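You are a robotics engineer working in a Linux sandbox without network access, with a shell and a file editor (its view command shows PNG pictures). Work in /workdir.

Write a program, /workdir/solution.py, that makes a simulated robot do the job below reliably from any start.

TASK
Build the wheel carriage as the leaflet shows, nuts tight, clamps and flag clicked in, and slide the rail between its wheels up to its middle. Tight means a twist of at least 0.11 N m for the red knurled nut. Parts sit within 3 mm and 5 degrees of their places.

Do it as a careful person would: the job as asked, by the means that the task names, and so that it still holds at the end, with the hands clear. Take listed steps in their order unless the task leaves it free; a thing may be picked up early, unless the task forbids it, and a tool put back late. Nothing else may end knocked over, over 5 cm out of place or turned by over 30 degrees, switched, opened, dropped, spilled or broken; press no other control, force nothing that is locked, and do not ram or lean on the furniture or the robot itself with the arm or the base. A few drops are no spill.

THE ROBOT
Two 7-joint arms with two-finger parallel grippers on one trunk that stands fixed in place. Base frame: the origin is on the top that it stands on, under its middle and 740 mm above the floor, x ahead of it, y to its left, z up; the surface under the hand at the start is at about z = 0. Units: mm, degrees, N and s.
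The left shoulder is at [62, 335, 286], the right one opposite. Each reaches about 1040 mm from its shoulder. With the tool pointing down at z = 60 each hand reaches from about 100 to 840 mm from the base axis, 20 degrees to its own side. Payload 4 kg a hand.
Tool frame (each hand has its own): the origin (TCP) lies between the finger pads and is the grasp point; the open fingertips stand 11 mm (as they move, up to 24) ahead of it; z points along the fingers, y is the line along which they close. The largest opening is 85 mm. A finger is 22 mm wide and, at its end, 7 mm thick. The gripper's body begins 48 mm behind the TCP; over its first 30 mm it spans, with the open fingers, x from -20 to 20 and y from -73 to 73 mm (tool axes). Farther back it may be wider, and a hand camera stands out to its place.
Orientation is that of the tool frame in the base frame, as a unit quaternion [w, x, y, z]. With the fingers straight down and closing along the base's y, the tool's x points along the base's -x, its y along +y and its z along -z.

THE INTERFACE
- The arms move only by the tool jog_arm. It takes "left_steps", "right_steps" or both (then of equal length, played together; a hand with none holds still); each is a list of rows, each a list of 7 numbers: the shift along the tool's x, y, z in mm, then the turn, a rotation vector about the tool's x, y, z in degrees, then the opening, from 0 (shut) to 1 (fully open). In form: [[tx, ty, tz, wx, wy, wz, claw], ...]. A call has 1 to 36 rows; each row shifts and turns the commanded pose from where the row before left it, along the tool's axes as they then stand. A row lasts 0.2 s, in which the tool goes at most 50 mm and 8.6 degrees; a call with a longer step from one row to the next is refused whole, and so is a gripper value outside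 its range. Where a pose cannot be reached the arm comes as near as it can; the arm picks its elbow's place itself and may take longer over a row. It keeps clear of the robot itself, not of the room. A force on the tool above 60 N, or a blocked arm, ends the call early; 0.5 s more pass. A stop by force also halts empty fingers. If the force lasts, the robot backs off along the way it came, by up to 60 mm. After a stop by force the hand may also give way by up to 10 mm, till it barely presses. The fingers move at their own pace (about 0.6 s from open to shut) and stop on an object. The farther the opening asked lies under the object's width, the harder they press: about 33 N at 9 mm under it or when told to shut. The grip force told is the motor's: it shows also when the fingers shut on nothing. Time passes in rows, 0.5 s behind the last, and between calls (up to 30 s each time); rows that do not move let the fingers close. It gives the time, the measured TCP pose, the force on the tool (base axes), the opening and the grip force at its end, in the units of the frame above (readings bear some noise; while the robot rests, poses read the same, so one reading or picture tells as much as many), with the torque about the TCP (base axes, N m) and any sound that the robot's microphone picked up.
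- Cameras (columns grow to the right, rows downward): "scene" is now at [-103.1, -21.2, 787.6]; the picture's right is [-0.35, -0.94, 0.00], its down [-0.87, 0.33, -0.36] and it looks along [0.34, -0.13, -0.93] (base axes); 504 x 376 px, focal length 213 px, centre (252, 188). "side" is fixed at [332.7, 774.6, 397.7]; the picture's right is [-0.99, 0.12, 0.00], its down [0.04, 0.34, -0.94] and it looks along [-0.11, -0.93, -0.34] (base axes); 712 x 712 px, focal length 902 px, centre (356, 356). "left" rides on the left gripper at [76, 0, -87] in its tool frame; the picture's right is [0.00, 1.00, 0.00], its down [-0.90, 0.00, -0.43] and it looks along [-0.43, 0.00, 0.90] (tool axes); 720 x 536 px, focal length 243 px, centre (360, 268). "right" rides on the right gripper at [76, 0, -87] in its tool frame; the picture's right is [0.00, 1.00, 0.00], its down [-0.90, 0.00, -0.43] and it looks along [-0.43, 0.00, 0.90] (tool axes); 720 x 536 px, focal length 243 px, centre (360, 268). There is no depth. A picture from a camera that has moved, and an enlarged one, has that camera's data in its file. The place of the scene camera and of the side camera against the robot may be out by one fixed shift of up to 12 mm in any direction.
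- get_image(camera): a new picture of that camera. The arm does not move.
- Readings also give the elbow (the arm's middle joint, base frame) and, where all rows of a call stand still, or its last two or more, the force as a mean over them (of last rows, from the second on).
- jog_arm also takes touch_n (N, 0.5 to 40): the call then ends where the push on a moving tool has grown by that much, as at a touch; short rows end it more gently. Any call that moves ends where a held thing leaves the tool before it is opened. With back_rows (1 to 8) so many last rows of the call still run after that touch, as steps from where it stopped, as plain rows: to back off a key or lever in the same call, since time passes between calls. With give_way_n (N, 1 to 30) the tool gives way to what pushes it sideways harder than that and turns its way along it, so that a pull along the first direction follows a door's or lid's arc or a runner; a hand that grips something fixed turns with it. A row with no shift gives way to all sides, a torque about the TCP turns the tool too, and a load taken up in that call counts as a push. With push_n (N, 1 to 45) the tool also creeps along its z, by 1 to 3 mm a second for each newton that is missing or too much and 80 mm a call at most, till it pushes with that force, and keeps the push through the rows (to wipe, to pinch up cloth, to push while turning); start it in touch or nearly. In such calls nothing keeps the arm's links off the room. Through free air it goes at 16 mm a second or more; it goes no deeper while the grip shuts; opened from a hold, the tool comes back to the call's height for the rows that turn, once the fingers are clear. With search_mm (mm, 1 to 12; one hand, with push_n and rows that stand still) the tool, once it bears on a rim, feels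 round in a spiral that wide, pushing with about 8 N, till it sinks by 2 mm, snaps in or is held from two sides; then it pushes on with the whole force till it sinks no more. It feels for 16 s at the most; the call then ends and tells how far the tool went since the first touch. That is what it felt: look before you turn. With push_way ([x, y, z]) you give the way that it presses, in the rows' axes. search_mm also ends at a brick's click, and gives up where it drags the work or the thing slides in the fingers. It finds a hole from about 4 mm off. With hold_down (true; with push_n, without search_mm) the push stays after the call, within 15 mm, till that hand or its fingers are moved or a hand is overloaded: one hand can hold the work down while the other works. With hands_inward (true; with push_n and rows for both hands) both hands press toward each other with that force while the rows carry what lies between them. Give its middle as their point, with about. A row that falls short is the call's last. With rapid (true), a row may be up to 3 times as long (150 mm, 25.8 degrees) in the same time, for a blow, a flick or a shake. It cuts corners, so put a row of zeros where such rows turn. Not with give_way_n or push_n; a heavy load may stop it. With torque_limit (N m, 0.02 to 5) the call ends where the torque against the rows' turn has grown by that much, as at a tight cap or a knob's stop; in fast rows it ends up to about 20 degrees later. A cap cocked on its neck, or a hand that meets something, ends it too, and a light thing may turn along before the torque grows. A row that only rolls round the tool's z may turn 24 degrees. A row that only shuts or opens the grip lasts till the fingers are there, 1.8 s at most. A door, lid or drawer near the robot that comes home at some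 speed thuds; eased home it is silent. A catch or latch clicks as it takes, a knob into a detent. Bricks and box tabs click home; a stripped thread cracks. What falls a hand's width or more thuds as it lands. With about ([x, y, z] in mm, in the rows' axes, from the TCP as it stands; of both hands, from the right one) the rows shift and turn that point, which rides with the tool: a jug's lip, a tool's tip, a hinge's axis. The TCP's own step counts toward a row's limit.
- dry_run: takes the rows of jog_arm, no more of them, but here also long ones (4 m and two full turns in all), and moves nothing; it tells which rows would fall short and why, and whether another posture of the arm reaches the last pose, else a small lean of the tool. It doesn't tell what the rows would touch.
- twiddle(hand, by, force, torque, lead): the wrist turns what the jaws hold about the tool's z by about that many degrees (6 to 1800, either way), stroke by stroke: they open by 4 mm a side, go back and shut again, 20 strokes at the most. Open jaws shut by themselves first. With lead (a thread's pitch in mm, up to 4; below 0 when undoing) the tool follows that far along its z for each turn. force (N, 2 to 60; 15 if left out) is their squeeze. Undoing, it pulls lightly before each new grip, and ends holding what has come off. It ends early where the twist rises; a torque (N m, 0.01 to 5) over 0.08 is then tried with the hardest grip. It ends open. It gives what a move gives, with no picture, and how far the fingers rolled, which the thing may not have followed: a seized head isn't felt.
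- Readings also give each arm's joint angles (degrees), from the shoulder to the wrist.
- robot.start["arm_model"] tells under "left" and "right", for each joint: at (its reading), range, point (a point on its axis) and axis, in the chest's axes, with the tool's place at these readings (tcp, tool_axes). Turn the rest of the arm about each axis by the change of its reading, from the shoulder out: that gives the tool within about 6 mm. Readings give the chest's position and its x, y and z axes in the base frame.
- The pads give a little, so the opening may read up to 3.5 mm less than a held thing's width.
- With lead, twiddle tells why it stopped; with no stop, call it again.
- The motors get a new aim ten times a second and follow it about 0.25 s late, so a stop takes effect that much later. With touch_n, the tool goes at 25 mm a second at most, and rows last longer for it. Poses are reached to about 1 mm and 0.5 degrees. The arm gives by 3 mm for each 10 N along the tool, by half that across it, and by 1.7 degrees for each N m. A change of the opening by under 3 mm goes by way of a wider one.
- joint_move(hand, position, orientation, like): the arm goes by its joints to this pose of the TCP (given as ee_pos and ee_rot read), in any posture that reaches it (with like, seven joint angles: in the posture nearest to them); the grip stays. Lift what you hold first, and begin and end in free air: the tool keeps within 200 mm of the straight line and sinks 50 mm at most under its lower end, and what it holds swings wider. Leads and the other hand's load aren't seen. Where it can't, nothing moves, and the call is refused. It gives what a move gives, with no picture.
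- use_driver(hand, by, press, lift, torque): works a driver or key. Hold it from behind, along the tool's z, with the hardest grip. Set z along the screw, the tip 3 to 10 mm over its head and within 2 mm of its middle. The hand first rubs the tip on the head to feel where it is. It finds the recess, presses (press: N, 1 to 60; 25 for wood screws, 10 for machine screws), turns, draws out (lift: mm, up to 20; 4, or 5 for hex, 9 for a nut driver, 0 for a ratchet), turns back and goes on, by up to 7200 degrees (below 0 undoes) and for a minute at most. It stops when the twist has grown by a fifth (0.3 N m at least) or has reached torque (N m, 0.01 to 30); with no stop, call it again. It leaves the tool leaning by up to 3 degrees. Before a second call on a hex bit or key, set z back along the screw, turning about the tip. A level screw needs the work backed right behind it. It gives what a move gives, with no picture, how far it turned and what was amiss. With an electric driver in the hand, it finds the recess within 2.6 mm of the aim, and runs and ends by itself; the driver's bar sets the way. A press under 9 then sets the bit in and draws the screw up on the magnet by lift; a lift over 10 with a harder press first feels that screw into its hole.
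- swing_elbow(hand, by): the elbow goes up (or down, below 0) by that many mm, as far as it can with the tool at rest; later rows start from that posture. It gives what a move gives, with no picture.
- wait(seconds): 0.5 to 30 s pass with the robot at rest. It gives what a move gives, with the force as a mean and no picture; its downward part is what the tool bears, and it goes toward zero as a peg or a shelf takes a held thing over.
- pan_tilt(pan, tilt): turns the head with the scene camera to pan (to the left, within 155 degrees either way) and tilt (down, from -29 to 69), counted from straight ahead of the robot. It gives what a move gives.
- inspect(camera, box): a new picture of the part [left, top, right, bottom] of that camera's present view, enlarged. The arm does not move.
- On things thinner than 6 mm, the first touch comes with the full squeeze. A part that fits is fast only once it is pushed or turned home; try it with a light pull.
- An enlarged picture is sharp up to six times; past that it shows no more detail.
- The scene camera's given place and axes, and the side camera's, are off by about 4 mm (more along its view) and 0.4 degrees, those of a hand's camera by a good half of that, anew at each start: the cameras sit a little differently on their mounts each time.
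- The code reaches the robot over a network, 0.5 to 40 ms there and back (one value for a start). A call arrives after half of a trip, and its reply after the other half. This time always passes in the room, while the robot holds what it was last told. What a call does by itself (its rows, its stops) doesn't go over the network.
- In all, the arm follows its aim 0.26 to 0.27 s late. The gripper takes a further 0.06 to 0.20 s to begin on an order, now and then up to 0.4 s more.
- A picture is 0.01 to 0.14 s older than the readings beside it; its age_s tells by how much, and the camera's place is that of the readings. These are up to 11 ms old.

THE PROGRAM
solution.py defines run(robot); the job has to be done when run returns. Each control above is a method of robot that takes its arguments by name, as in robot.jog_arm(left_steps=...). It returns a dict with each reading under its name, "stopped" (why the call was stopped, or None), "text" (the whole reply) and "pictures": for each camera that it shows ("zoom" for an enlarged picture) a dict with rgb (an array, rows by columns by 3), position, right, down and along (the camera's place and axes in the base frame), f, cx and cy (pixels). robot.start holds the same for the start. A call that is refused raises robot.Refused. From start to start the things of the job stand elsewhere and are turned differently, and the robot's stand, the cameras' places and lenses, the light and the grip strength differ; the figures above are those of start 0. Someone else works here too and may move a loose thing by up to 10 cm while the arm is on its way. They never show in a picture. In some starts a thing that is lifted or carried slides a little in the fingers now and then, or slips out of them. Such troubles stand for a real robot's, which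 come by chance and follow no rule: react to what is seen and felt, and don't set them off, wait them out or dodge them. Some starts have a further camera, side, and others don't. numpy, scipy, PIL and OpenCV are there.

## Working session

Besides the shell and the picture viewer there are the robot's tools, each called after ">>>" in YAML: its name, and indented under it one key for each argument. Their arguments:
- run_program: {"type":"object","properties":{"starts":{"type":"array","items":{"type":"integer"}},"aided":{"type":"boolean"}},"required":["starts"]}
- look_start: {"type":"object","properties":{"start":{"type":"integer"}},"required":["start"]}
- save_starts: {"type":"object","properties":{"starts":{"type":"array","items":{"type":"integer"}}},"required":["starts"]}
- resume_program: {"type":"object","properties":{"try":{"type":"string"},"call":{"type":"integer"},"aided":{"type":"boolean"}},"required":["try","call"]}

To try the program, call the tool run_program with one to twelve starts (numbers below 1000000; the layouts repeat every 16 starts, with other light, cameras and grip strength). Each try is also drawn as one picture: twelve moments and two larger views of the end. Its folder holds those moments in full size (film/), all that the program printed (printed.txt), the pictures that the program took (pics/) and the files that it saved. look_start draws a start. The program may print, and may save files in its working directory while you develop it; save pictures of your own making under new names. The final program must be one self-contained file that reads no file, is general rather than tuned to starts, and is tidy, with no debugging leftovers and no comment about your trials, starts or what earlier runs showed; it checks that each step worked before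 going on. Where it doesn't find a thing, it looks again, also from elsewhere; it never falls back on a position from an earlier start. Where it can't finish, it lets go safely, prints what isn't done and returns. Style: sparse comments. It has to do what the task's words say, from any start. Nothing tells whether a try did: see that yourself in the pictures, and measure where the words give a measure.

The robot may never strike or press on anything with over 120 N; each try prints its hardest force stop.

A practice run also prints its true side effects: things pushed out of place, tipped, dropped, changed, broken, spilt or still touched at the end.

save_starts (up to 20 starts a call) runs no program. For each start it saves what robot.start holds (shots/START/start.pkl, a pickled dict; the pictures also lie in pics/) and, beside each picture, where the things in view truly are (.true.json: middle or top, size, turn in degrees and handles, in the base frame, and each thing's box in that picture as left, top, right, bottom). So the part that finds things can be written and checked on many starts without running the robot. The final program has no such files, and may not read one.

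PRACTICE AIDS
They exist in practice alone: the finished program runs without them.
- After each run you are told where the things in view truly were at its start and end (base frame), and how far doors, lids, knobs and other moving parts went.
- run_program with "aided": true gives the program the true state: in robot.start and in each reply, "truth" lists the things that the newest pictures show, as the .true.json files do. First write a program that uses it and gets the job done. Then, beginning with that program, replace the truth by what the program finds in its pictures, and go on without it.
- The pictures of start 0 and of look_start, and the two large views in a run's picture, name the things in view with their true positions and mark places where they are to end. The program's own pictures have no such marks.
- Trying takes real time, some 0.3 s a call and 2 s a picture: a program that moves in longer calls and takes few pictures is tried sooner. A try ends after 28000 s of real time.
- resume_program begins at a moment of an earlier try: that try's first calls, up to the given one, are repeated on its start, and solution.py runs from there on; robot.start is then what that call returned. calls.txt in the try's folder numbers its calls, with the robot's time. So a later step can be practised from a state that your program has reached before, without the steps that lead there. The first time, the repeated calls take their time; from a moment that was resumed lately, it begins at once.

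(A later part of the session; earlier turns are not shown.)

View /workdir/v/a.png

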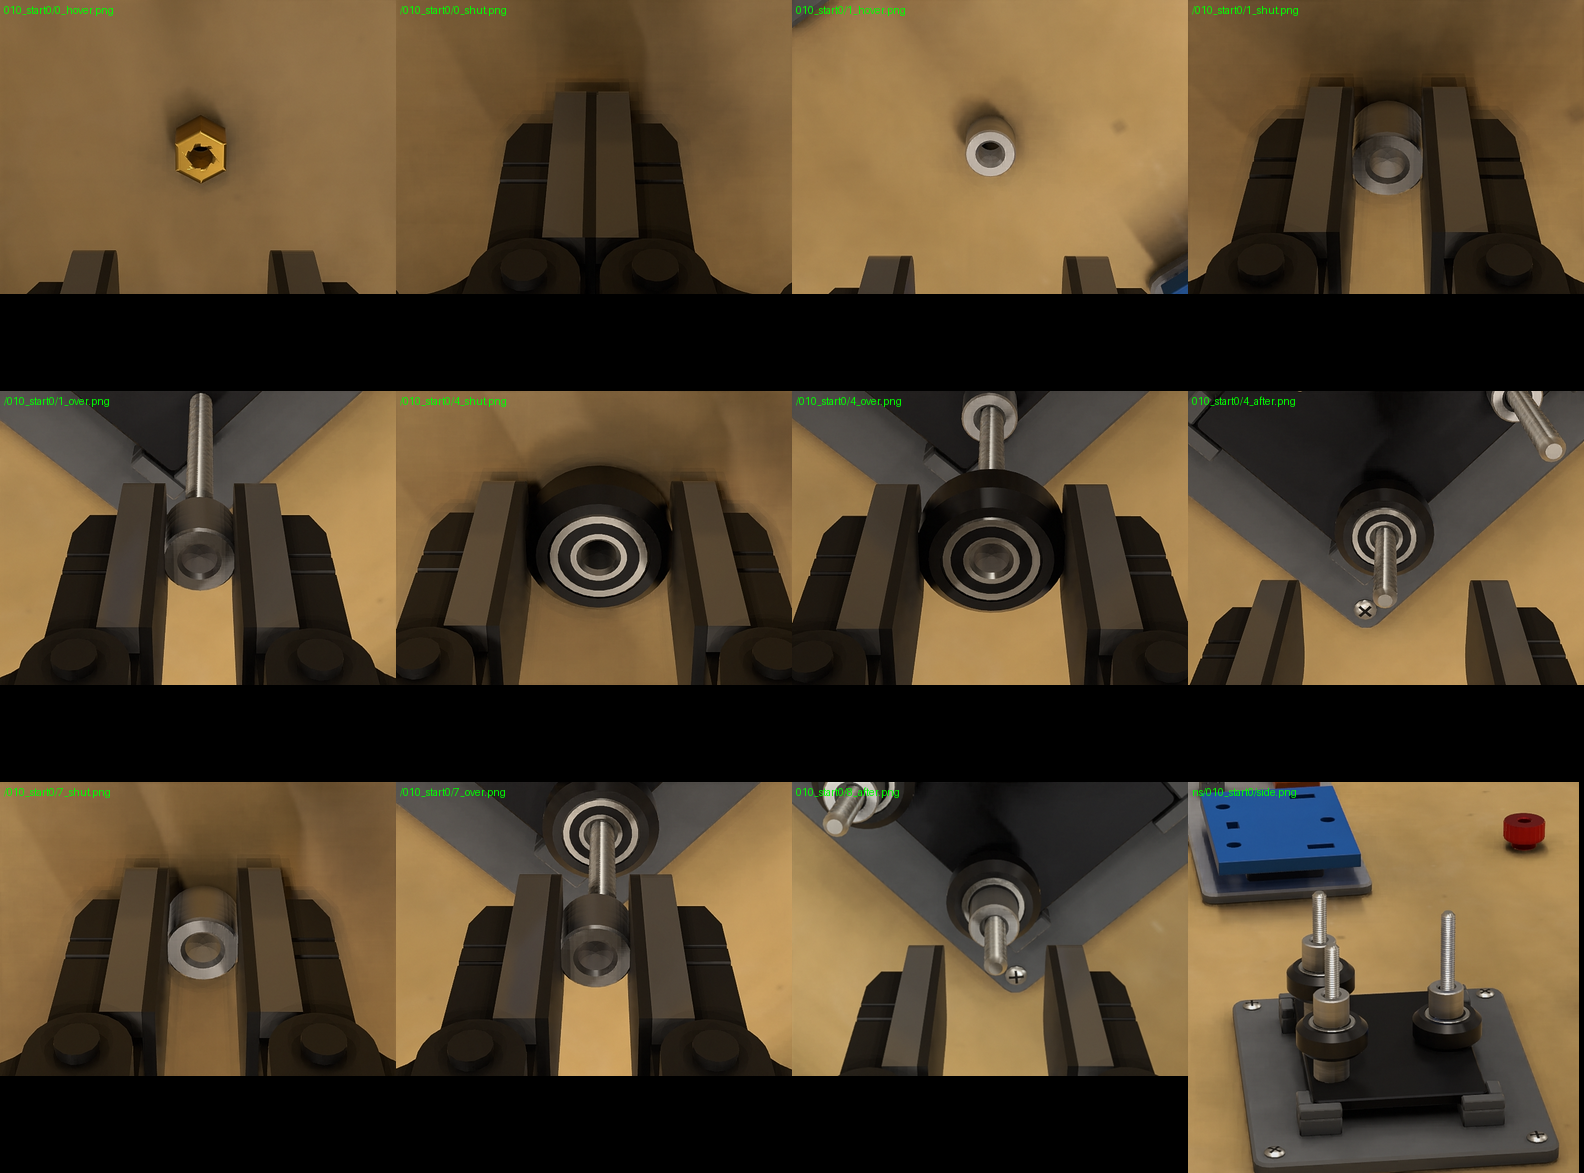

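```bash
cd /workdir; ls; cat mk.sh; cat dev/p1_core.py
```

```text
dev
mk.sh
mont.py
pics
runs
shots
solution.py
start0
v
#!/bin/bash
cd /workdir; cat dev/p[0-9]_*.py "$@" > solution.py; python3 -c "import ast;ast.parse(open('solution.py').read())"
"""Builds the wheel carriage shown on the leaflet and slides the rail in.

Poses are 4x4 matrices in the base frame. Lengths are in mm, angles in degrees.
"""
import itertools

import cv2
import numpy as np
from scipy.ndimage import gaussian_filter1d, map_coordinates
from scipy.optimize import least_squares
from scipy.spatial.transform import Rotation


class Trouble(Exception):
    """A step went wrong; it may be tried again."""


# ---------------------------------------------------------------- geometry

UP = np.array([0.0, 0.0, 1.0])
inv = np.linalg.inv
norm = np.linalg.norm


def unit(v):
    return np.asarray(v, float) / max(norm(v), 1e-9)


def wrap(angle, period=360.0):
    return (angle + period / 2) % period - period / 2


def bearing(v):
    return np.degrees(np.arctan2(v[1], v[0]))


def heading(angle):
    return np.array([np.cos(np.radians(angle)), np.sin(np.radians(angle)), 0.0])


def angle_between(a, b):
    return np.degrees(np.arccos(np.clip(unit(a) @ unit(b), -1, 1)))


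def shift(x=0.0, y=0.0, z=0.0):
    T = np.eye(4)
    T[:3, 3] = x, y, z
    return T


def turn(x=0.0, y=0.0, z=0.0):
    T = np.eye(4)
    T[:3, :3] = cv2.Rodrigues(np.radians(np.array([x, y, z], float)))[0]
    return T


def rotvec(T):
    return np.degrees(Rotation.from_matrix(T[:3, :3]).as_rotvec())


def level(x, y, z, yaw):
    return shift(x, y, z) @ turn(z=yaw)


def moved(T, points):
    return np.asarray(points, float) @ T[:3, :3].T + T[:3, 3]


def at(T, position):
    T = T.copy()
    T[:3, 3] = position
    return T


def raised(T, by):
    return shift(z=by) @ T


def swing_to(a, b):
    """The least turn that takes direction a to direction b."""
    axis = np.cross(a, b)
    if norm(axis) < 1e-6:
        axis = np.cross(a, [0.6, 0.8, 0.0])
    return turn(*unit(axis) * angle_between(a, b))


def downward(position, yaw, lean=0.0):
    """Tool pointing down, its camera towards yaw; a lean above 0 tips the wrist to the camera's side."""
    return level(*position, yaw) @ turn(y=lean) @ turn(x=180)


def disc(radius, z, corners=32, centre=(0, 0), phase=0.0):
    a = np.radians(phase) + np.arange(corners) * 2 * np.pi / corners
    return np.stack([centre[0] + radius * np.cos(a), centre[1] + radius * np.sin(a), np.full(corners, float(z))], 1)


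def oblong(length, width, z, radius=0.0, centre=(0, 0)):
    points = []
    for k, (sx, sy) in enumerate([(1, 1), (-1, 1), (-1, -1), (1, -1)]):
        middle = np.array([centre[0] + sx * (length / 2 - radius), centre[1] + sy * (width / 2 - radius), z])
        points += [middle + radius * heading(90 * k + a) for a in np.linspace(0, 90, 4 if radius else 1)]
    return np.array(points)


def block(length, width, low, high, radius=0.0, centre=(0, 0)):
    return np.vstack([oblong(length, width, z, radius, centre) for z in (low, high)])


def lathe(*profile, **options):
    return np.vstack([disc(radius, z, **options) for radius, z in profile])


# ---------------------------------------------------------------- pictures

MOUNT = shift(75.7, 0, -87.2) @ turn(y=-25.5) @ turn(z=90)
HAND_PICTURE = {"f": 243.4, "cx": 360.0, "cy": 268.0}


class View:
    """A picture and its camera; error is how the camera really sits on its mount."""

    def __init__(self, picture, error=None):
        self.rgb, self.f = picture["rgb"], picture["f"]
        self.centre = np.array([picture["cx"], picture["cy"]], float)
        u, _, vt = np.linalg.svd(np.stack([picture[k] for k in ("right", "down", "along")], 1))
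        self.told = shift(*picture["position"])
        self.told[:3, :3] = u @ vt
        self.tool = self.told @ inv(MOUNT)
        self.maps = {}
        self.correct(np.zeros(6) if error is None else error)

    def correct(self, error):
        self.camera = self.told @ shift(*error[:3]) @ turn(*error[3:])
        self.eye = self.camera[:3, 3]

    def project(self, points):
        p = (np.asarray(points, float) - self.eye) @ self.camera[:3, :3]
        return self.centre + self.f * p[..., :2] / np.maximum(p[..., 2:], 1.0)

    def onto(self, pixels, z):
        """Where the rays through these pixels meet the level z."""
        xy = (np.asarray(pixels, float) - self.centre) / self.f
        ray = np.concatenate([xy, np.ones_like(xy[..., :1])], -1) @ self.camera[:3, :3].T
        return self.eye + ray * (z - self.eye[2]) / np.minimum(ray[..., 2:], -1e-3)

    def pixels_per_mm(self, point):
        return self.f / ((point - self.eye) @ self.camera[:3, 2])

    def inside(self, pixels, margin=0):
        size = np.array(self.rgb.shape[1::-1])
        return np.all((pixels > margin) & (pixels < size - margin), -1)

    def cue(self, name):
        """A map that is high on things of the named look."""
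        if name not in self.maps:
            r, g, b = np.moveaxis(self.rgb.astype(np.float32) + 6, 2, 0)
            total = r + g + b
            self.maps[name] = {
                "grey": lambda: np.log(b / r),
                "light": lambda: np.log(total),
                "dark": lambda: -np.log(total),
                "blue": lambda: 2 * (b - r) / total,
                "red": lambda: 2 * (r - g) / total,
                "brass": lambda: np.log(g / b),
            }[name]()
        return self.maps[name]


def sample(image, pixels):
    return map_coordinates(image, [pixels[..., 1] - 0.5, pixels[..., 0] - 0.5], order=1, mode="nearest")


def hull(pixels):
    return cv2.convexHull(pixels.astype(np.float32), returnPoints=False).ravel()


def depth_inside(polygon, pixels):
    """How far pixels lie inside a convex polygon."""
    edge = np.roll(polygon, -1, 0) - polygon
    inward = np.stack([-edge[:, 1], edge[:, 0]], 1) / np.maximum(norm(edge, axis=1), 1e-9)[:, None]
    return np.min(pixels @ inward.T - np.sum(polygon * inward, 1), -1)


def outline(view, T, solids, covers=(), spacing=4.0):
    """Points (in the thing's frame) and picture normals along the visible outline of convex solids."""
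    seen = [view.project(moved(T, s)) for s in solids]
    corners = [hull(p) for p in seen]
    polygons = [p[c] for p, c in zip(seen, corners)]
    fronts = [p[hull(p)] for p in (view.project(c) for c in covers)]
    points, normals = [], []
    for k, (solid, a) in enumerate(zip(solids, corners)):
        b = np.roll(a, -1)
        edge = seen[k][b] - seen[k][a]
        length = np.maximum(norm(edge, axis=1), 1e-9)
        along = np.r_[0, np.cumsum(length)]
        s = np.arange(spacing / 2, along[-1], max(spacing, along[-1] / 400))
        i = np.searchsorted(along, s) - 1
        t = ((s - along[i]) / length[i])[:, None]
        pixels = seen[k][a[i]] + t * edge[i]
        keep = view.inside(pixels, 3)
        for polygon in polygons[:k] + polygons[k + 1:]:
            keep &= depth_inside(polygon, pixels) < -0.5
        for polygon in fronts:
            keep &= depth_inside(polygon, pixels) < -4
        points.append((solid[a[i]] * (1 - t) + solid[b[i]] * t)[keep])
        normals.append((edge[i, ::-1] * [1, -1] / length[i, None])[keep])
    return np.vstack(points), np.vstack(normals)


def find_edges(view, cue, pixels, normals, reach):
    """The strongest fall of the cue near each pixel, along its normal. Without a cue any change counts."""
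    s = np.arange(-reach - 2, reach + 2.01, 0.5)
    across = normals[:, ::-1] * [1, -1]
    where = pixels[:, None, None] + s[:, None, None] * normals[:, None, None] + np.arange(-2, 3)[:, None] * across[:, None, None]

    def fall(name):
        return -2 * gaussian_filter1d(sample(view.cue(name), where).mean(2), 1.8, axis=1, order=1)

    slope = fall(cue) if cue else np.hypot(fall("light"), fall("grey"))
    k = np.argmax((slope * np.exp(-0.5 * (s / reach) ** 2))[:, 4:-4], 1) + 4
    before, peak, after = (slope[np.arange(len(k)), k + d] for d in (-1, 0, 1))
    offset = np.clip(0.5 * (before - after) / np.minimum(before - 2 * peak + after, -1e-9), -1, 1)
    return pixels + normals * (s[k] + offset / 2)[:, None], peak


def fit_edges(views, shape, pose_of, x, reaches, prior=None, covers=(), adjust=None):
    """Refines x so that the shape, a list of (solids, cue) at pose_of(x), lies on the pictures' edges.

    Gives x and the share of the outline that lies on an edge. Reaches are in mm.
    """
    x = np.array(x, float)
    share = 0.0
    for reach in reaches:
        if adjust:
            adjust(x)
        T, matches, total = pose_of(x), [], 0
        for view in views:
            scale = view.pixels_per_mm(T[:3, 3])
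            for solids, cue in shape:
                points, normals = outline(view, T, solids, covers)
                total += len(points)
                if len(points):
                    found, strength = find_edges(view, cue, view.project(moved(T, points)), normals, max(reach * scale, 2.0))
                    keep = strength > 0.012
                    matches.append((view, points[keep], normals[keep], found[keep], scale))
        if sum(len(m[1]) for m in matches) < 12:
            return x, 0.0

        def misses(v):
            if adjust:
                adjust(v)
            pose = pose_of(v)
            return np.concatenate([np.sum((view.project(moved(pose, p)) - found) * n, 1) / scale
                                   for view, p, n, found, scale in matches])

        for _ in range(3):
            weight = 1 / np.sqrt(1 + (misses(x) / max(0.1, reach / 4)) ** 2)
            x = least_squares(lambda v: np.r_[misses(v) * weight, prior(v) if prior else []], x, max_nfev=4).x
        share = np.sum(abs(misses(x)) < 0.3) / total
    return x, share
```

```bash
cd /workdir; cat dev/p2_arm.py; cat dev/dbg.py; cat dev/x1.py; cat dev/tools.py; cat mont.py
```

```text
# ---------------------------------------------------------------- arms

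UPPER_ARM, FOREARM, WRIST = 420.8, 314.4, 309.5
FULL_OPENING = 85.0


def tip_length(opening):
    """How far the fingertips stand ahead of the TCP."""
    return np.interp(opening, [0, 18, 24, 40, 58, 68, 85], [24.3, 24.3, 23.9, 22.6, 19.5, 17.1, 11.0])


def swing_and_yaw(T):
    swing = swing_to(-UP, T[:3, 2])
    return rotvec(swing), bearing(swing[:3, :3].T @ T[:3, 0])


class Arm:
    def __init__(self, robot, side):
        self.robot, self.side = robot, side
        self.sign = 1 if side == "left" else -1
        model = robot.start["arm_model"][side]
        self.shoulder = np.array([*model["point"][0][:2], model["point"][1][2]]) + robot.start["chest position"]
        self.camera_error = np.zeros(6)
        self.calibrated = self.parked = False
        self.opening = FULL_OPENING
        self.note(robot.start)
        self.aim, self.samples = self.pose, 1

    def note(self, reply):
        self.reply = reply
        w, x, y, z = reply[self.side + "_ee_rot"]
        self.pose = shift(*reply[self.side + "_ee_pos"]) @ turn(*np.degrees(Rotation.from_quat([x, y, z, w]).as_rotvec()))
        self.force = np.array(reply[self.side + "_ft_force"])
        self.torque = np.array(reply[self.side + "_torque"])
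        self.width = reply[self.side + "_grip_width"]
        self.joints = np.array(reply[self.side + "_joint angles"])
        return reply

    def posture(self, T):
        """Joint angles with the elbow up, and how far (mm or degrees) they keep from their limits."""
        reach = T[:3, 3] - WRIST * T[:3, 2] - self.shoulder
        distance, azimuth = norm(reach), bearing(reach)
        elbow = np.arccos(np.clip((distance ** 2 - UPPER_ARM ** 2 - FOREARM ** 2) / (2 * UPPER_ARM * FOREARM), -1, 1))
        lift = np.degrees(np.arctan2(norm(reach[:2]), reach[2]) - np.arctan2(FOREARM * np.sin(elbow), UPPER_ARM + FOREARM * np.cos(elbow)))
        W = (turn(z=azimuth) @ turn(y=lift + np.degrees(elbow))).T @ T @ turn(z=180)
        j5, j6, j7 = bearing(W[:2, 2]), angle_between(W[:3, 2], UP), bearing([-W[2, 0], W[2, 1]])
        if abs(j5) > 120:
            j5, j6, j7 = wrap(j5 + 180), -j6, wrap(j7 + 180)
        joints = [-self.sign * azimuth, lift, 0.0, np.degrees(elbow), self.sign * j5, j6, self.sign * j7]
        return joints, min(distance - 246, 725 - distance, 113 - abs(j6), 170 - abs(j7))

    def rows(self, poses, opening):
        rows, last = [], self.aim
        for T in poses:
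            step = inv(last) @ T
            rows.append([float(v) for v in (*step[:3, 3], *rotvec(step), np.clip(opening / FULL_OPENING, 0, 1))])
            last = T
        return rows

    def follow(self, poses, still=0, **options):
        """Plays one row a pose, then some still rows. Gives the reason of a stop, or None."""
        poses = list(poses) or [self.aim]
        poses += [poses[-1]] * still
        for k in range(0, len(poses), 36):
            part, start = poses[k:k + 36], self.aim
            self.note(self.robot.jog_arm(**{self.side + "_steps": self.rows(part, self.opening)}, **options))
            stopped = self.reply["stopped"]
            self.aim = part[-1]
            if stopped and "row's line" in stopped:
                way = unit(part[-1][:3, 3] - start[:3, 3])
                self.aim = at(self.aim, start[:3, 3] + way * (way @ (self.pose[:3, 3] - start[:3, 3])))
            elif stopped or "short" in self.reply["text"] or set(options) - {"touch_n"}:
                self.aim, self.samples = self.pose, 1
            if stopped:
                return stopped
        return None

    def steps(self, start, goal, pace=40.0, turning=7.5):
        rotation = rotvec(inv(start) @ goal)
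        way = goal[:3, 3] - start[:3, 3]
        n = int(np.ceil(max(norm(way) / pace, norm(rotation) / turning, 1)))
        return [at(start @ turn(*rotation * k / n), start[:3, 3] + way * k / n) for k in range(1, n + 1)]

    def line(self, goal, pace=30.0, still=0, **options):
        return self.follow(self.steps(self.aim, goal, pace), still, **options)

    def settle(self):
        """In free air: lets the readings correct what is believed of the commanded pose."""
        self.samples = min(self.samples + 1, 6)
        off = self.pose[:3, 3] - self.aim[:3, 3]
        twist = rotvec(inv(self.aim) @ self.pose)
        gain = 1.0 if norm(off) > 3 or norm(twist) > 1.5 else 1 / self.samples
        self.aim = at(self.aim @ turn(*twist * gain), self.aim[:3, 3] + off * gain)

    def grip(self, opening, still=1):
        self.opening = opening
        self.follow([self.aim], still)
        return self.width

    def rest(self, seconds=0.5):
        self.note(self.robot.wait(seconds=seconds))

    def jump(self, T):
        """Goes by the joints to a pose, with the elbow up."""
        x, y, z, w = Rotation.from_matrix(T[:3, :3]).as_quat()
        self.note(self.robot.joint_move(hand=self.side, position=T[:3, 3].tolist(), orientation=[w, x, y, z],
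                                        like=[float(j) for j in self.posture(T)[0]]))
        self.aim, self.samples = (self.pose, 1) if self.reply["stopped"] else (T, 3)

    def sweep(self, start, goal, pace=40.0):
        """Poses from start to goal that keep the wrist out from the shoulder and the last joint off its stop."""
        (swing_a, yaw_a), (swing_b, yaw_b) = swing_and_yaw(start), swing_and_yaw(goal)
        azimuth_a, azimuth_b = (bearing(T[:3, 3] - WRIST * T[:3, 2] - self.shoulder) for T in (start, goal))
        turning = wrap(yaw_b - azimuth_b) - wrap(yaw_a - azimuth_a) + wrap(azimuth_b - azimuth_a)
        way = goal[:3, 3] - start[:3, 3]
        n = int(np.ceil(max(norm(way) / pace, (abs(turning) + norm(swing_b - swing_a)) / 7.5, 1)))
        poses = []
        for t in np.arange(1, n + 1) / n:
            T = turn(*(swing_a + (swing_b - swing_a) * t)) @ downward([0, 0, 0], yaw_a + turning * t)
            T = at(T, start[:3, 3] + way * t)
            reach = T[:3, 3] - WRIST * T[:3, 2] - self.shoulder
            lack = np.sqrt(max(255 ** 2 - reach[2] ** 2, 0)) - norm(reach[:2])
            if lack > 0 and t < 1:
                T = shift(*heading(bearing(reach)) * lack) @ T
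            poses += self.steps(poses[-1] if poses else start, T, 48, 8.4)
        return poses

    def look(self, point=None, span=None):
        """A picture; with a point, enlarged round it till it is about span mm high."""
        if point is None:
            return View(self.robot.get_image(camera=self.side)["pictures"][self.side], self.camera_error)
        p = moved(inv(self.pose @ MOUNT @ shift(*self.camera_error[:3])), point)
        scale = HAND_PICTURE["f"] / p[2]
        size = np.array([720, 536]) / np.clip(536 / (span * scale), 1.2, 6)
        corner = np.clip([HAND_PICTURE["cx"], HAND_PICTURE["cy"]] + p[:2] * scale - size / 2, 0, [720, 536] - size)
        box = [int(v) for v in (*corner, *(corner + size))]
        return View(self.robot.inspect(camera=self.side, box=box)["pictures"]["zoom"], self.camera_error)


import pickle as _pk
from PIL import Image as _Im
np.set_printoptions(precision=2, suppress=True, linewidth=200)
def keep(name, view):
    view.maps = {}
    _Im.fromarray(view.rgb).save(name + '.png'); _pk.dump(view.__dict__, open(name + '.pkl', 'wb'))
def side_zoom(robot, P, z, name, side=None):
    v = View(side or robot.start['pictures']['side']); u = v.project(np.array(P, float)); s = np.array(v.rgb.shape[1::-1]) / z
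    c = np.clip(u - s / 2, 0, np.array(v.rgb.shape[1::-1]) - s)
    w = View(robot.inspect(camera='side', box=[int(x) for x in (*c, *(c + s))])['pictures']['zoom']); keep(name, w); return w
def say(a, what=''):
    t = a.reply['text']; extra = [l for l in t.split('\n') if not l.startswith(('left_', 'right_', 'chest', 'head', 'time_s', 'left joints', 'right joints'))]
    print(f"[{a.reply['time_s']}] {what}: p {a.pose[:3,3]} off {a.pose[:3,3]-a.aim[:3,3]} F {a.force} M {a.torque} w {a.width} g {a.reply[a.side+'_grasp_force']}", ' | '.join(extra)[:330])

def travel(a, goal, z=125):
    s = a.aim; up = at(s, [*s[:2,3], max(z, s[2,3])]); over = at(goal, [*goal[:2,3], max(z, goal[2,3])])
    r = a.follow(a.steps(s, up) + a.sweep(up, over) + a.steps(over, goal, 30), 3); a.settle(); return r
JIG = level(244.73, 9.83, 0, -90.16)
B = moved(JIG, [[0,-20.9,0],[22,20.9,0],[-22,20.9,0]])
def run(robot):
    side = robot.start['pictures']['side']
    L, R = Arm(robot,'left'), Arm(robot,'right')
    L.jump(downward(L.shoulder*[1,1,0] + heading(0)*170 + UP*450, 0))
    R.jump(downward([300,-20,200], 60)); a = R; a.camera_error = np.array([0.65,1.81,0.77,-0.11,-0.06,0.17])
    jobs = [('hex',[136,154],12,0,16,74),('sp',[220.7,-101],11.5,1,16,None),('sp',[368,-171],11.5,2,16,None),
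            ('wh',[204,130],24,0,26,None),('wh',[302,149.8],24,1,26,None),('wh',[197,193],24,2,26,None),
            ('sp',[150,101],11.5,0,36,None),('sp',[298,272],11.5,1,36,None),('sp',[105,-145],11.5,2,36,None)]
    for n,(kind,p,d,b,seat,yaw) in enumerate(jobs):
        arm = R
        az = bearing(np.array([*p,0])-a.shoulder)
        if yaw is None: yaw = az
        if n == 8: yaw = 0
        lean = 0 if n != 8 else 0
        if n == 8:
            R.jump(downward(R.shoulder*[1,1,0] + heading(0)*170 + UP*450, 0)); a = L; L.jump(downward([250,-20,200], -40))
        G = downward([*p, tip_length(d)+1.2], yaw)
        a.opening = d+12
        travel(a, raised(G,70)); keep(f'{n}_hover', a.look([*p,5],50))
        a.line(raised(G,18)); a.line(G, 4, 2, touch_n=5); say(a,'at grasp')
        a.grip(0); say(a,'shut'); keep(f'{n}_shut', a.look([*p,5],40))
        yawb = bearing(JIG[:3,3]-B[b]) 
        if abs(wrap(yawb - bearing(B[b]-a.shoulder)))>100: yawb += 180
        over = downward([*B[b,:2], 64+G[2,3]+3], yawb)
        travel(a, over); say(a,'over'); keep(f'{n}_over', a.look(moved(a.pose,[0,0,22]),40))
        a.line(raised(over,-12), 1.5, touch_n=6); say(a,'entered')
        a.line(raised(over,-3-64+seat-2), 4, touch_n=8); say(a,'seat')
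        a.grip(d+8); say(a,'open')
        a.line(over, 20); keep(f'{n}_after', a.look([*B[b,:2],seat+10],70))
    travel(a, downward([200,-20,200], -40))
    side_zoom(robot,[245,10,40],5,'side')
import numpy as np,cv2,pickle
from PIL import Image,ImageDraw
def load(f): return pickle.load(open(f,'rb'))
def proj(pic,P):
    d=np.asarray(P,float)-pic['position'];z=d@pic['along']
    return np.stack([pic['cx']+pic['f']*(d@pic['right'])/z,pic['cy']+pic['f']*(d@pic['down'])/z],-1)
def ray(pic,uv):
    uv=np.asarray(uv,float)
    return (uv[...,:1]-pic['cx'])/pic['f']*pic['right']+(uv[...,1:]-pic['cy'])/pic['f']*pic['down']+pic['along']
def plane(pic,o,a,b,w,h,res,grid=10):
    o,a,b=map(lambda x:np.array(x,float),(o,a,b))
    U,V=np.meshgrid(np.arange(-w/2,w/2,res),np.arange(h/2,-h/2,-res))
    uv=proj(pic,o+U[...,None]*a+V[...,None]*b).astype(np.float32)-.5
    im=cv2.remap(pic['rgb'],uv[...,0],uv[...,1],cv2.INTER_CUBIC)
    im=(255*(im/255.)**.7).astype(np.uint8)
    if grid:
        for x in np.arange(-(w/2//grid)*grid,w/2,grid):
            for y in np.arange(-(h/2//grid)*grid,h/2,grid):
                cv2.circle(im,(int(round((x+w/2)/res)),int(round((h/2-y)/res))),2 if x==0 or y==0 else 1,(0,255,0),-1)
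    return Image.fromarray(im)
def tri(obs):
    A=np.zeros((3,3));b=np.zeros(3)
    for pic,uv in obs:
        d=ray(pic,uv);d/=np.linalg.norm(d);M=np.eye(3)-np.outer(d,d);A+=M;b+=M@pic['position']
    return np.linalg.solve(A,b)
import sys
from PIL import Image, ImageDraw
def mont(files,out,cols,scale=1.0,labels=None):
    ims=[Image.open(f).convert('RGB') if isinstance(f,str) else f for f in files]
    ims=[i.resize((int(i.width*scale),int(i.height*scale)),Image.LANCZOS) for i in ims]
    w=max(i.width for i in ims);h=max(i.height for i in ims)
    rows=(len(ims)+cols-1)//cols
    M=Image.new('RGB',(w*cols,h*rows))
    for k,i in enumerate(ims):
        if labels: ImageDraw.Draw(i).text((4,4),str(labels[k]),fill=(0,255,0))
        M.paste(i,((k%cols)*w,(k//cols)*h))
    M.save(out)
if __name__=='__main__':
    mont(sys.argv[4:],sys.argv[1],int(sys.argv[2]),float(sys.argv[3]),labels=[f[-22:] for f in sys.argv[4:]])
```

View /workdir/start0/pics/000_side.png

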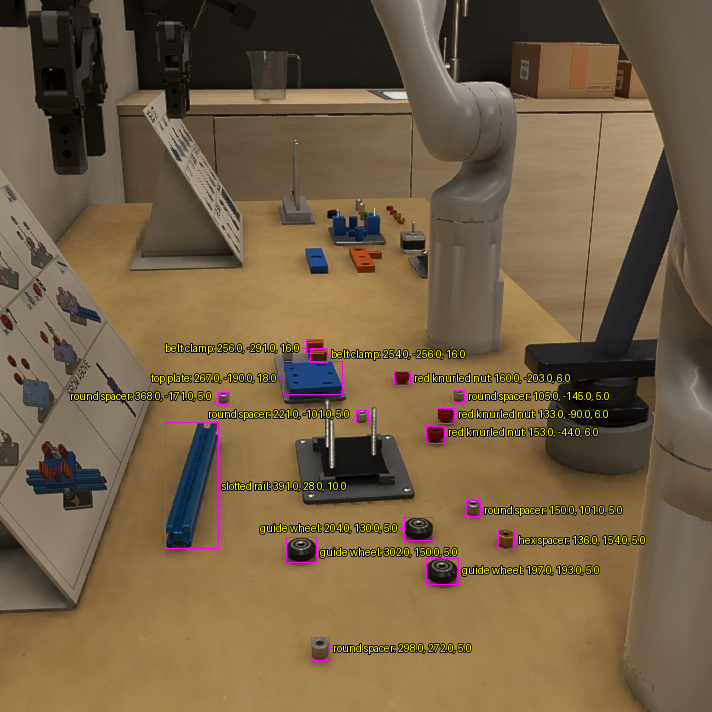

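```bash
cd /workdir; ls v runs runs/010_start0 dev; cat start0/pics/000_scene.true.json 2>/dev/null | head -c 3000; cat shots/0/pics/*scene.true.json | head -c 4000; cat runs/010_start0/calls.txt | tail -8
```

```text
dev:
armz.py
base0.py
dbg.py
fit0.py
m1.py
m2.py
p1_core.py
p2_arm.py
tools.py
x1.py

runs:
002_start1
003_start0
004_start0
005_start0
006_start0
007_start0
008_start0
009_start0
010_start0

runs/010_start0:
0_after.pkl
0_after.png
0_hover.pkl
0_hover.png
0_over.pkl
0_over.png
0_shut.pkl
0_shut.png
1_after.pkl
1_after.png
1_hover.pkl
1_hover.png
1_over.pkl
1_over.png
1_shut.pkl
1_shut.png
2_after.pkl
2_after.png
2_hover.pkl
2_hover.png
2_over.pkl
2_over.png
2_shut.pkl
2_shut.png
3_after.pkl
3_after.png
3_hover.pkl
3_hover.png
3_over.pkl
3_over.png
3_shut.pkl
3_shut.png
4_after.pkl
4_after.png
4_hover.pkl
4_hover.png
4_over.pkl
4_over.png
4_shut.pkl
4_shut.png
5_after.pkl
5_after.png
5_hover.pkl
5_hover.png
5_over.pkl
5_over.png
5_shut.pkl
5_shut.png
6_after.pkl
6_after.png
6_hover.pkl
6_hover.png
6_over.pkl
6_over.png
6_shut.pkl
6_shut.png
7_after.pkl
7_after.png
7_hover.pkl
7_hover.png
7_over.pkl
7_over.png
7_shut.pkl
7_shut.png
8_after.pkl
8_after.png
8_hover.pkl
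8_hover.png
8_over.pkl
8_over.png
8_shut.pkl
8_shut.png
calls.txt
film
film.png
pics
printed.txt
side.pkl
side.png
solution.py

v:
a.png
b.png
side_0.png
side_12.png
side_4.png
side_8.png
{"time_s": 0.0, "things": [{"name": "round spacer", "centre": [105.0, -145.0, 5.0], "size": [12.0, 12.0, 10.0], "yaw": -13.0, "tilt": 0, "foot_top_z": [0.0, 10.0]}, {"name": "guide wheel", "centre": [204.0, 130.0, 5.0], "size": [24.0, 24.0, 10.0], "yaw": 12.0, "tilt": 0, "foot_top_z": [0.0, 10.0], "box": [183, 203, 190, 210]}, {"name": "round spacer", "centre": [368.0, -171.0, 5.0], "size": [12.0, 12.0, 10.0], "yaw": -142.0, "tilt": 0, "foot_top_z": [0.0, 10.0]}, {"name": "round spacer", "centre": [150.0, 101.0, 5.0], "size": [12.0, 12.0, 10.0], "yaw": -128.0, "tilt": 0, "foot_top_z": [0.0, 10.0]}, {"name": "guide wheel", "centre": [302.0, 150.0, 5.0], "size": [24.0, 24.0, 10.0], "yaw": -77.0, "tilt": 0, "foot_top_z": [0.0, 10.0], "box": [172, 183, 178, 189]}, {"name": "round spacer", "centre": [221.0, -101.0, 5.0], "size": [12.0, 12.0, 10.0], "yaw": 37.0, "tilt": 0, "foot_top_z": [0.0, 10.0]}, {"name": "guide wheel", "centre": [197.0, 193.0, 5.0], "size": [24.0, 24.0, 10.0], "yaw": -104.0, "tilt": 0, "foot_top_z": [0.0, 10.0], "box": [167, 210, 174, 217]}, {"name": "round spacer", "centre": [298.0, 272.0, 5.0], "size": [12.0, 12.0, 10.0], "yaw": -90.0, "tilt": 0, "foot_top_z": [0.0, 10.0]}, {"name": "hex spacer", "centre": [136.0, 154.0, 5.0], "size": [12.0, 14.0, 10.0], "yaw": -16.0, "tilt": 0, "foot_top_z": [0.0, 10.0]}, {"name": "top plate", "centre": [267.0, -190.0, 18.0], "size": [80.0, 58.0, 6.0], "yaw": -87.0, "tilt": 0, "foot_top_z": [15.0, 21.0], "box": [247, 155, 270, 174]}, {"name": "slotted rail", "centre": [391.0, 28.0, 10.0], "size": [200.0, 20.0, 20.0], "yaw": -95.0, "tilt":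 0, "foot_top_z": [0.0, 20.0], "box": [174, 149, 223, 166]}, {"name": "red knurled nut", "centre": [153.0, -44.0, 6.0], "size": [18.0, 18.0, 12.0], "yaw": -106.0, "tilt": 0, "foot_top_z": [0.0, 12.0]}, {"name": "red knurled nut", "centre": [133.0, -90.0, 6.0], "size": [18.0, 18.0, 12.0], "yaw": 38.0, "tilt": 0, "foot_top_z": [0.0, 12.0]}, {"name": "red knurled nut", "centre": [160.0, -203.0, 6.0], "size": [18.0, 18.0, 12.0], "yaw": -102.0, "tilt": 0, "foot_top_z": [0.0, 12.0]}, {"name": "belt clamp", "centre": [254.0, -256.0, 16.0], "size": [13.0, 20.0, 20.0], "yaw": -87.0, "tilt": 0, "foot_top_z": [6.0, 26.0]}, {"name": "belt clamp", "centre": [256.0, -291.0, 16.0], "size": [13.0, 20.0, 20.0], "yaw": -87.0, "tilt": 0, "foot_top_z": [6.0, 26.0]}]}116 189.3 s inspect
117 191.6 s jog_arm
118 193.4 s jog_arm
119 195.0 s jog_arm
120 195.9 s jog_arm
121 195.9 s inspect
122 200.3 s jog_arm
123 200.3 s inspect
```

```bash
cd /workdir; for r in 002_start1 003_start0 004_start0 005_start0 006_start0 007_start0 008_start0 009_start0; do echo $r: $(ls runs/$r | tr '\n' ' '); echo "   pics:" $(ls runs/$r/pics | grep png | tr '\n' ' '); done
```

```text
002_start1: pics
   pics: 000_left.png 000_right.png 000_scene.png 000_side.png
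003_start0: calls.txt film film.png leaf.pkl leaf.png pics printed.txt solution.py
   pics: 000_left.png 000_right.png 000_scene.png 000_side.png 002_left.png 003_zoom.png 004_zoom.png 005_zoom.png 006_zoom.png 007_zoom.png 011_left.png 014_left.png
004_start0: calls.txt clamps.pkl clamps.png film film.png jig.pkl jig.png jigz.pkl jigz.png leaf.pkl leaf.png leaf0.pkl leaf0.png leaf1.pkl leaf1.png leaf2.pkl leaf2.png leaf3.pkl leaf3.png pics plate.pkl plate.png printed.txt solution.py tray.pkl tray.png
   pics: 000_left.png 000_right.png 000_scene.png 000_side.png 002_left.png 003_zoom.png 004_zoom.png 005_zoom.png 006_zoom.png 010_right.png 011_zoom.png 012_zoom.png 014_right.png 015_zoom.png
005_start0: calls.txt film film.png o.txt pics printed.txt solution.py
   pics: 000_left.png 000_right.png 000_scene.png 000_side.png
006_start0: calls.txt film film.png pics printed.txt solution.py
   pics: 000_left.png 000_right.png 000_scene.png 000_side.png
007_start0: calls.txt film film.png log.pkl pics printed.txt solution.py
   pics: 000_left.png 000_right.png 000_scene.png 000_side.png
008_start0: calls.txt clamp_a.pkl clamp_a.png clamp_b.pkl clamp_b.png film film.png flag_a.pkl flag_a.png flag_b.pkl flag_b.png hex_a.pkl hex_a.png hex_b.pkl hex_b.png jig00.pkl jig00.png jig01.pkl jig01.png jig02.pkl jig02.png jig03.pkl jig03.png jig04.pkl jig04.png jig05.pkl jig05.png jig06.pkl jig06.png jig07.pkl jig07.png jig08.pkl jig08.png jig09.pkl jig09.png jig10.pkl jig10.png jig11.pkl jig11.png jig12.pkl jig12.png jig13.pkl jig13.png jig14.pkl jig14.png nut_a.pkl nut_a.png nut_b.pkl nut_b.png pics plate_a.pkl plate_a.png plate_b.pkl plate_b.png printed.txt solution.py sp_a.pkl sp_a.png sp_b.pkl sp_b.png wheel_a.pkl wheel_a.png wheel_b.pkl wheel_b.png
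   pics: 000_left.png 000_right.png 000_scene.png 000_side.png 006_zoom.png 009_zoom.png 013_zoom.png 016_zoom.png 020_zoom.png 023_zoom.png 027_zoom.png 030_zoom.png 034_zoom.png 037_zoom.png 041_zoom.png 044_zoom.png 048_zoom.png 051_zoom.png 055_zoom.png 060_zoom.png 063_zoom.png 068_zoom.png 071_zoom.png 076_zoom.png 079_zoom.png 084_zoom.png 087_zoom.png 092_zoom.png 096_zoom.png 101_zoom.png 104_zoom.png 109_zoom.png 112_zoom.png
009_start0: calls.txt film film.png g-7_0.15.pkl g-7_0.15.png g-7_1.pkl g-7_1.png g83_0.12.pkl g83_0.12.png g83_0.2.pkl g83_0.2.png g83_0.35.pkl g83_0.35.png g83_0.75.pkl g83_0.75.png g83_0.pkl g83_0.png g83_1.pkl g83_1.png pics printed.txt solution.py
   pics: 000_left.png 000_right.png 000_scene.png 000_side.png 003_zoom.png 007_zoom.png 011_zoom.png 015_zoom.png 018_zoom.png 022_zoom.png 026_zoom.png 029_zoom.png
```

```bash
cd /workdir; python3 mont.py v/a.png 2 1.0 runs/004_start0/leaf0.png runs/004_start0/leaf1.png runs/004_start0/leaf2.png runs/004_start0/leaf3.png; python3 mont.py v/b.png 2 1.0 runs/008_start0/clamp_a.png runs/008_start0/clamp_b.png runs/008_start0/flag_a.png runs/008_start0/flag_b.png
```

```text
(no output)
```

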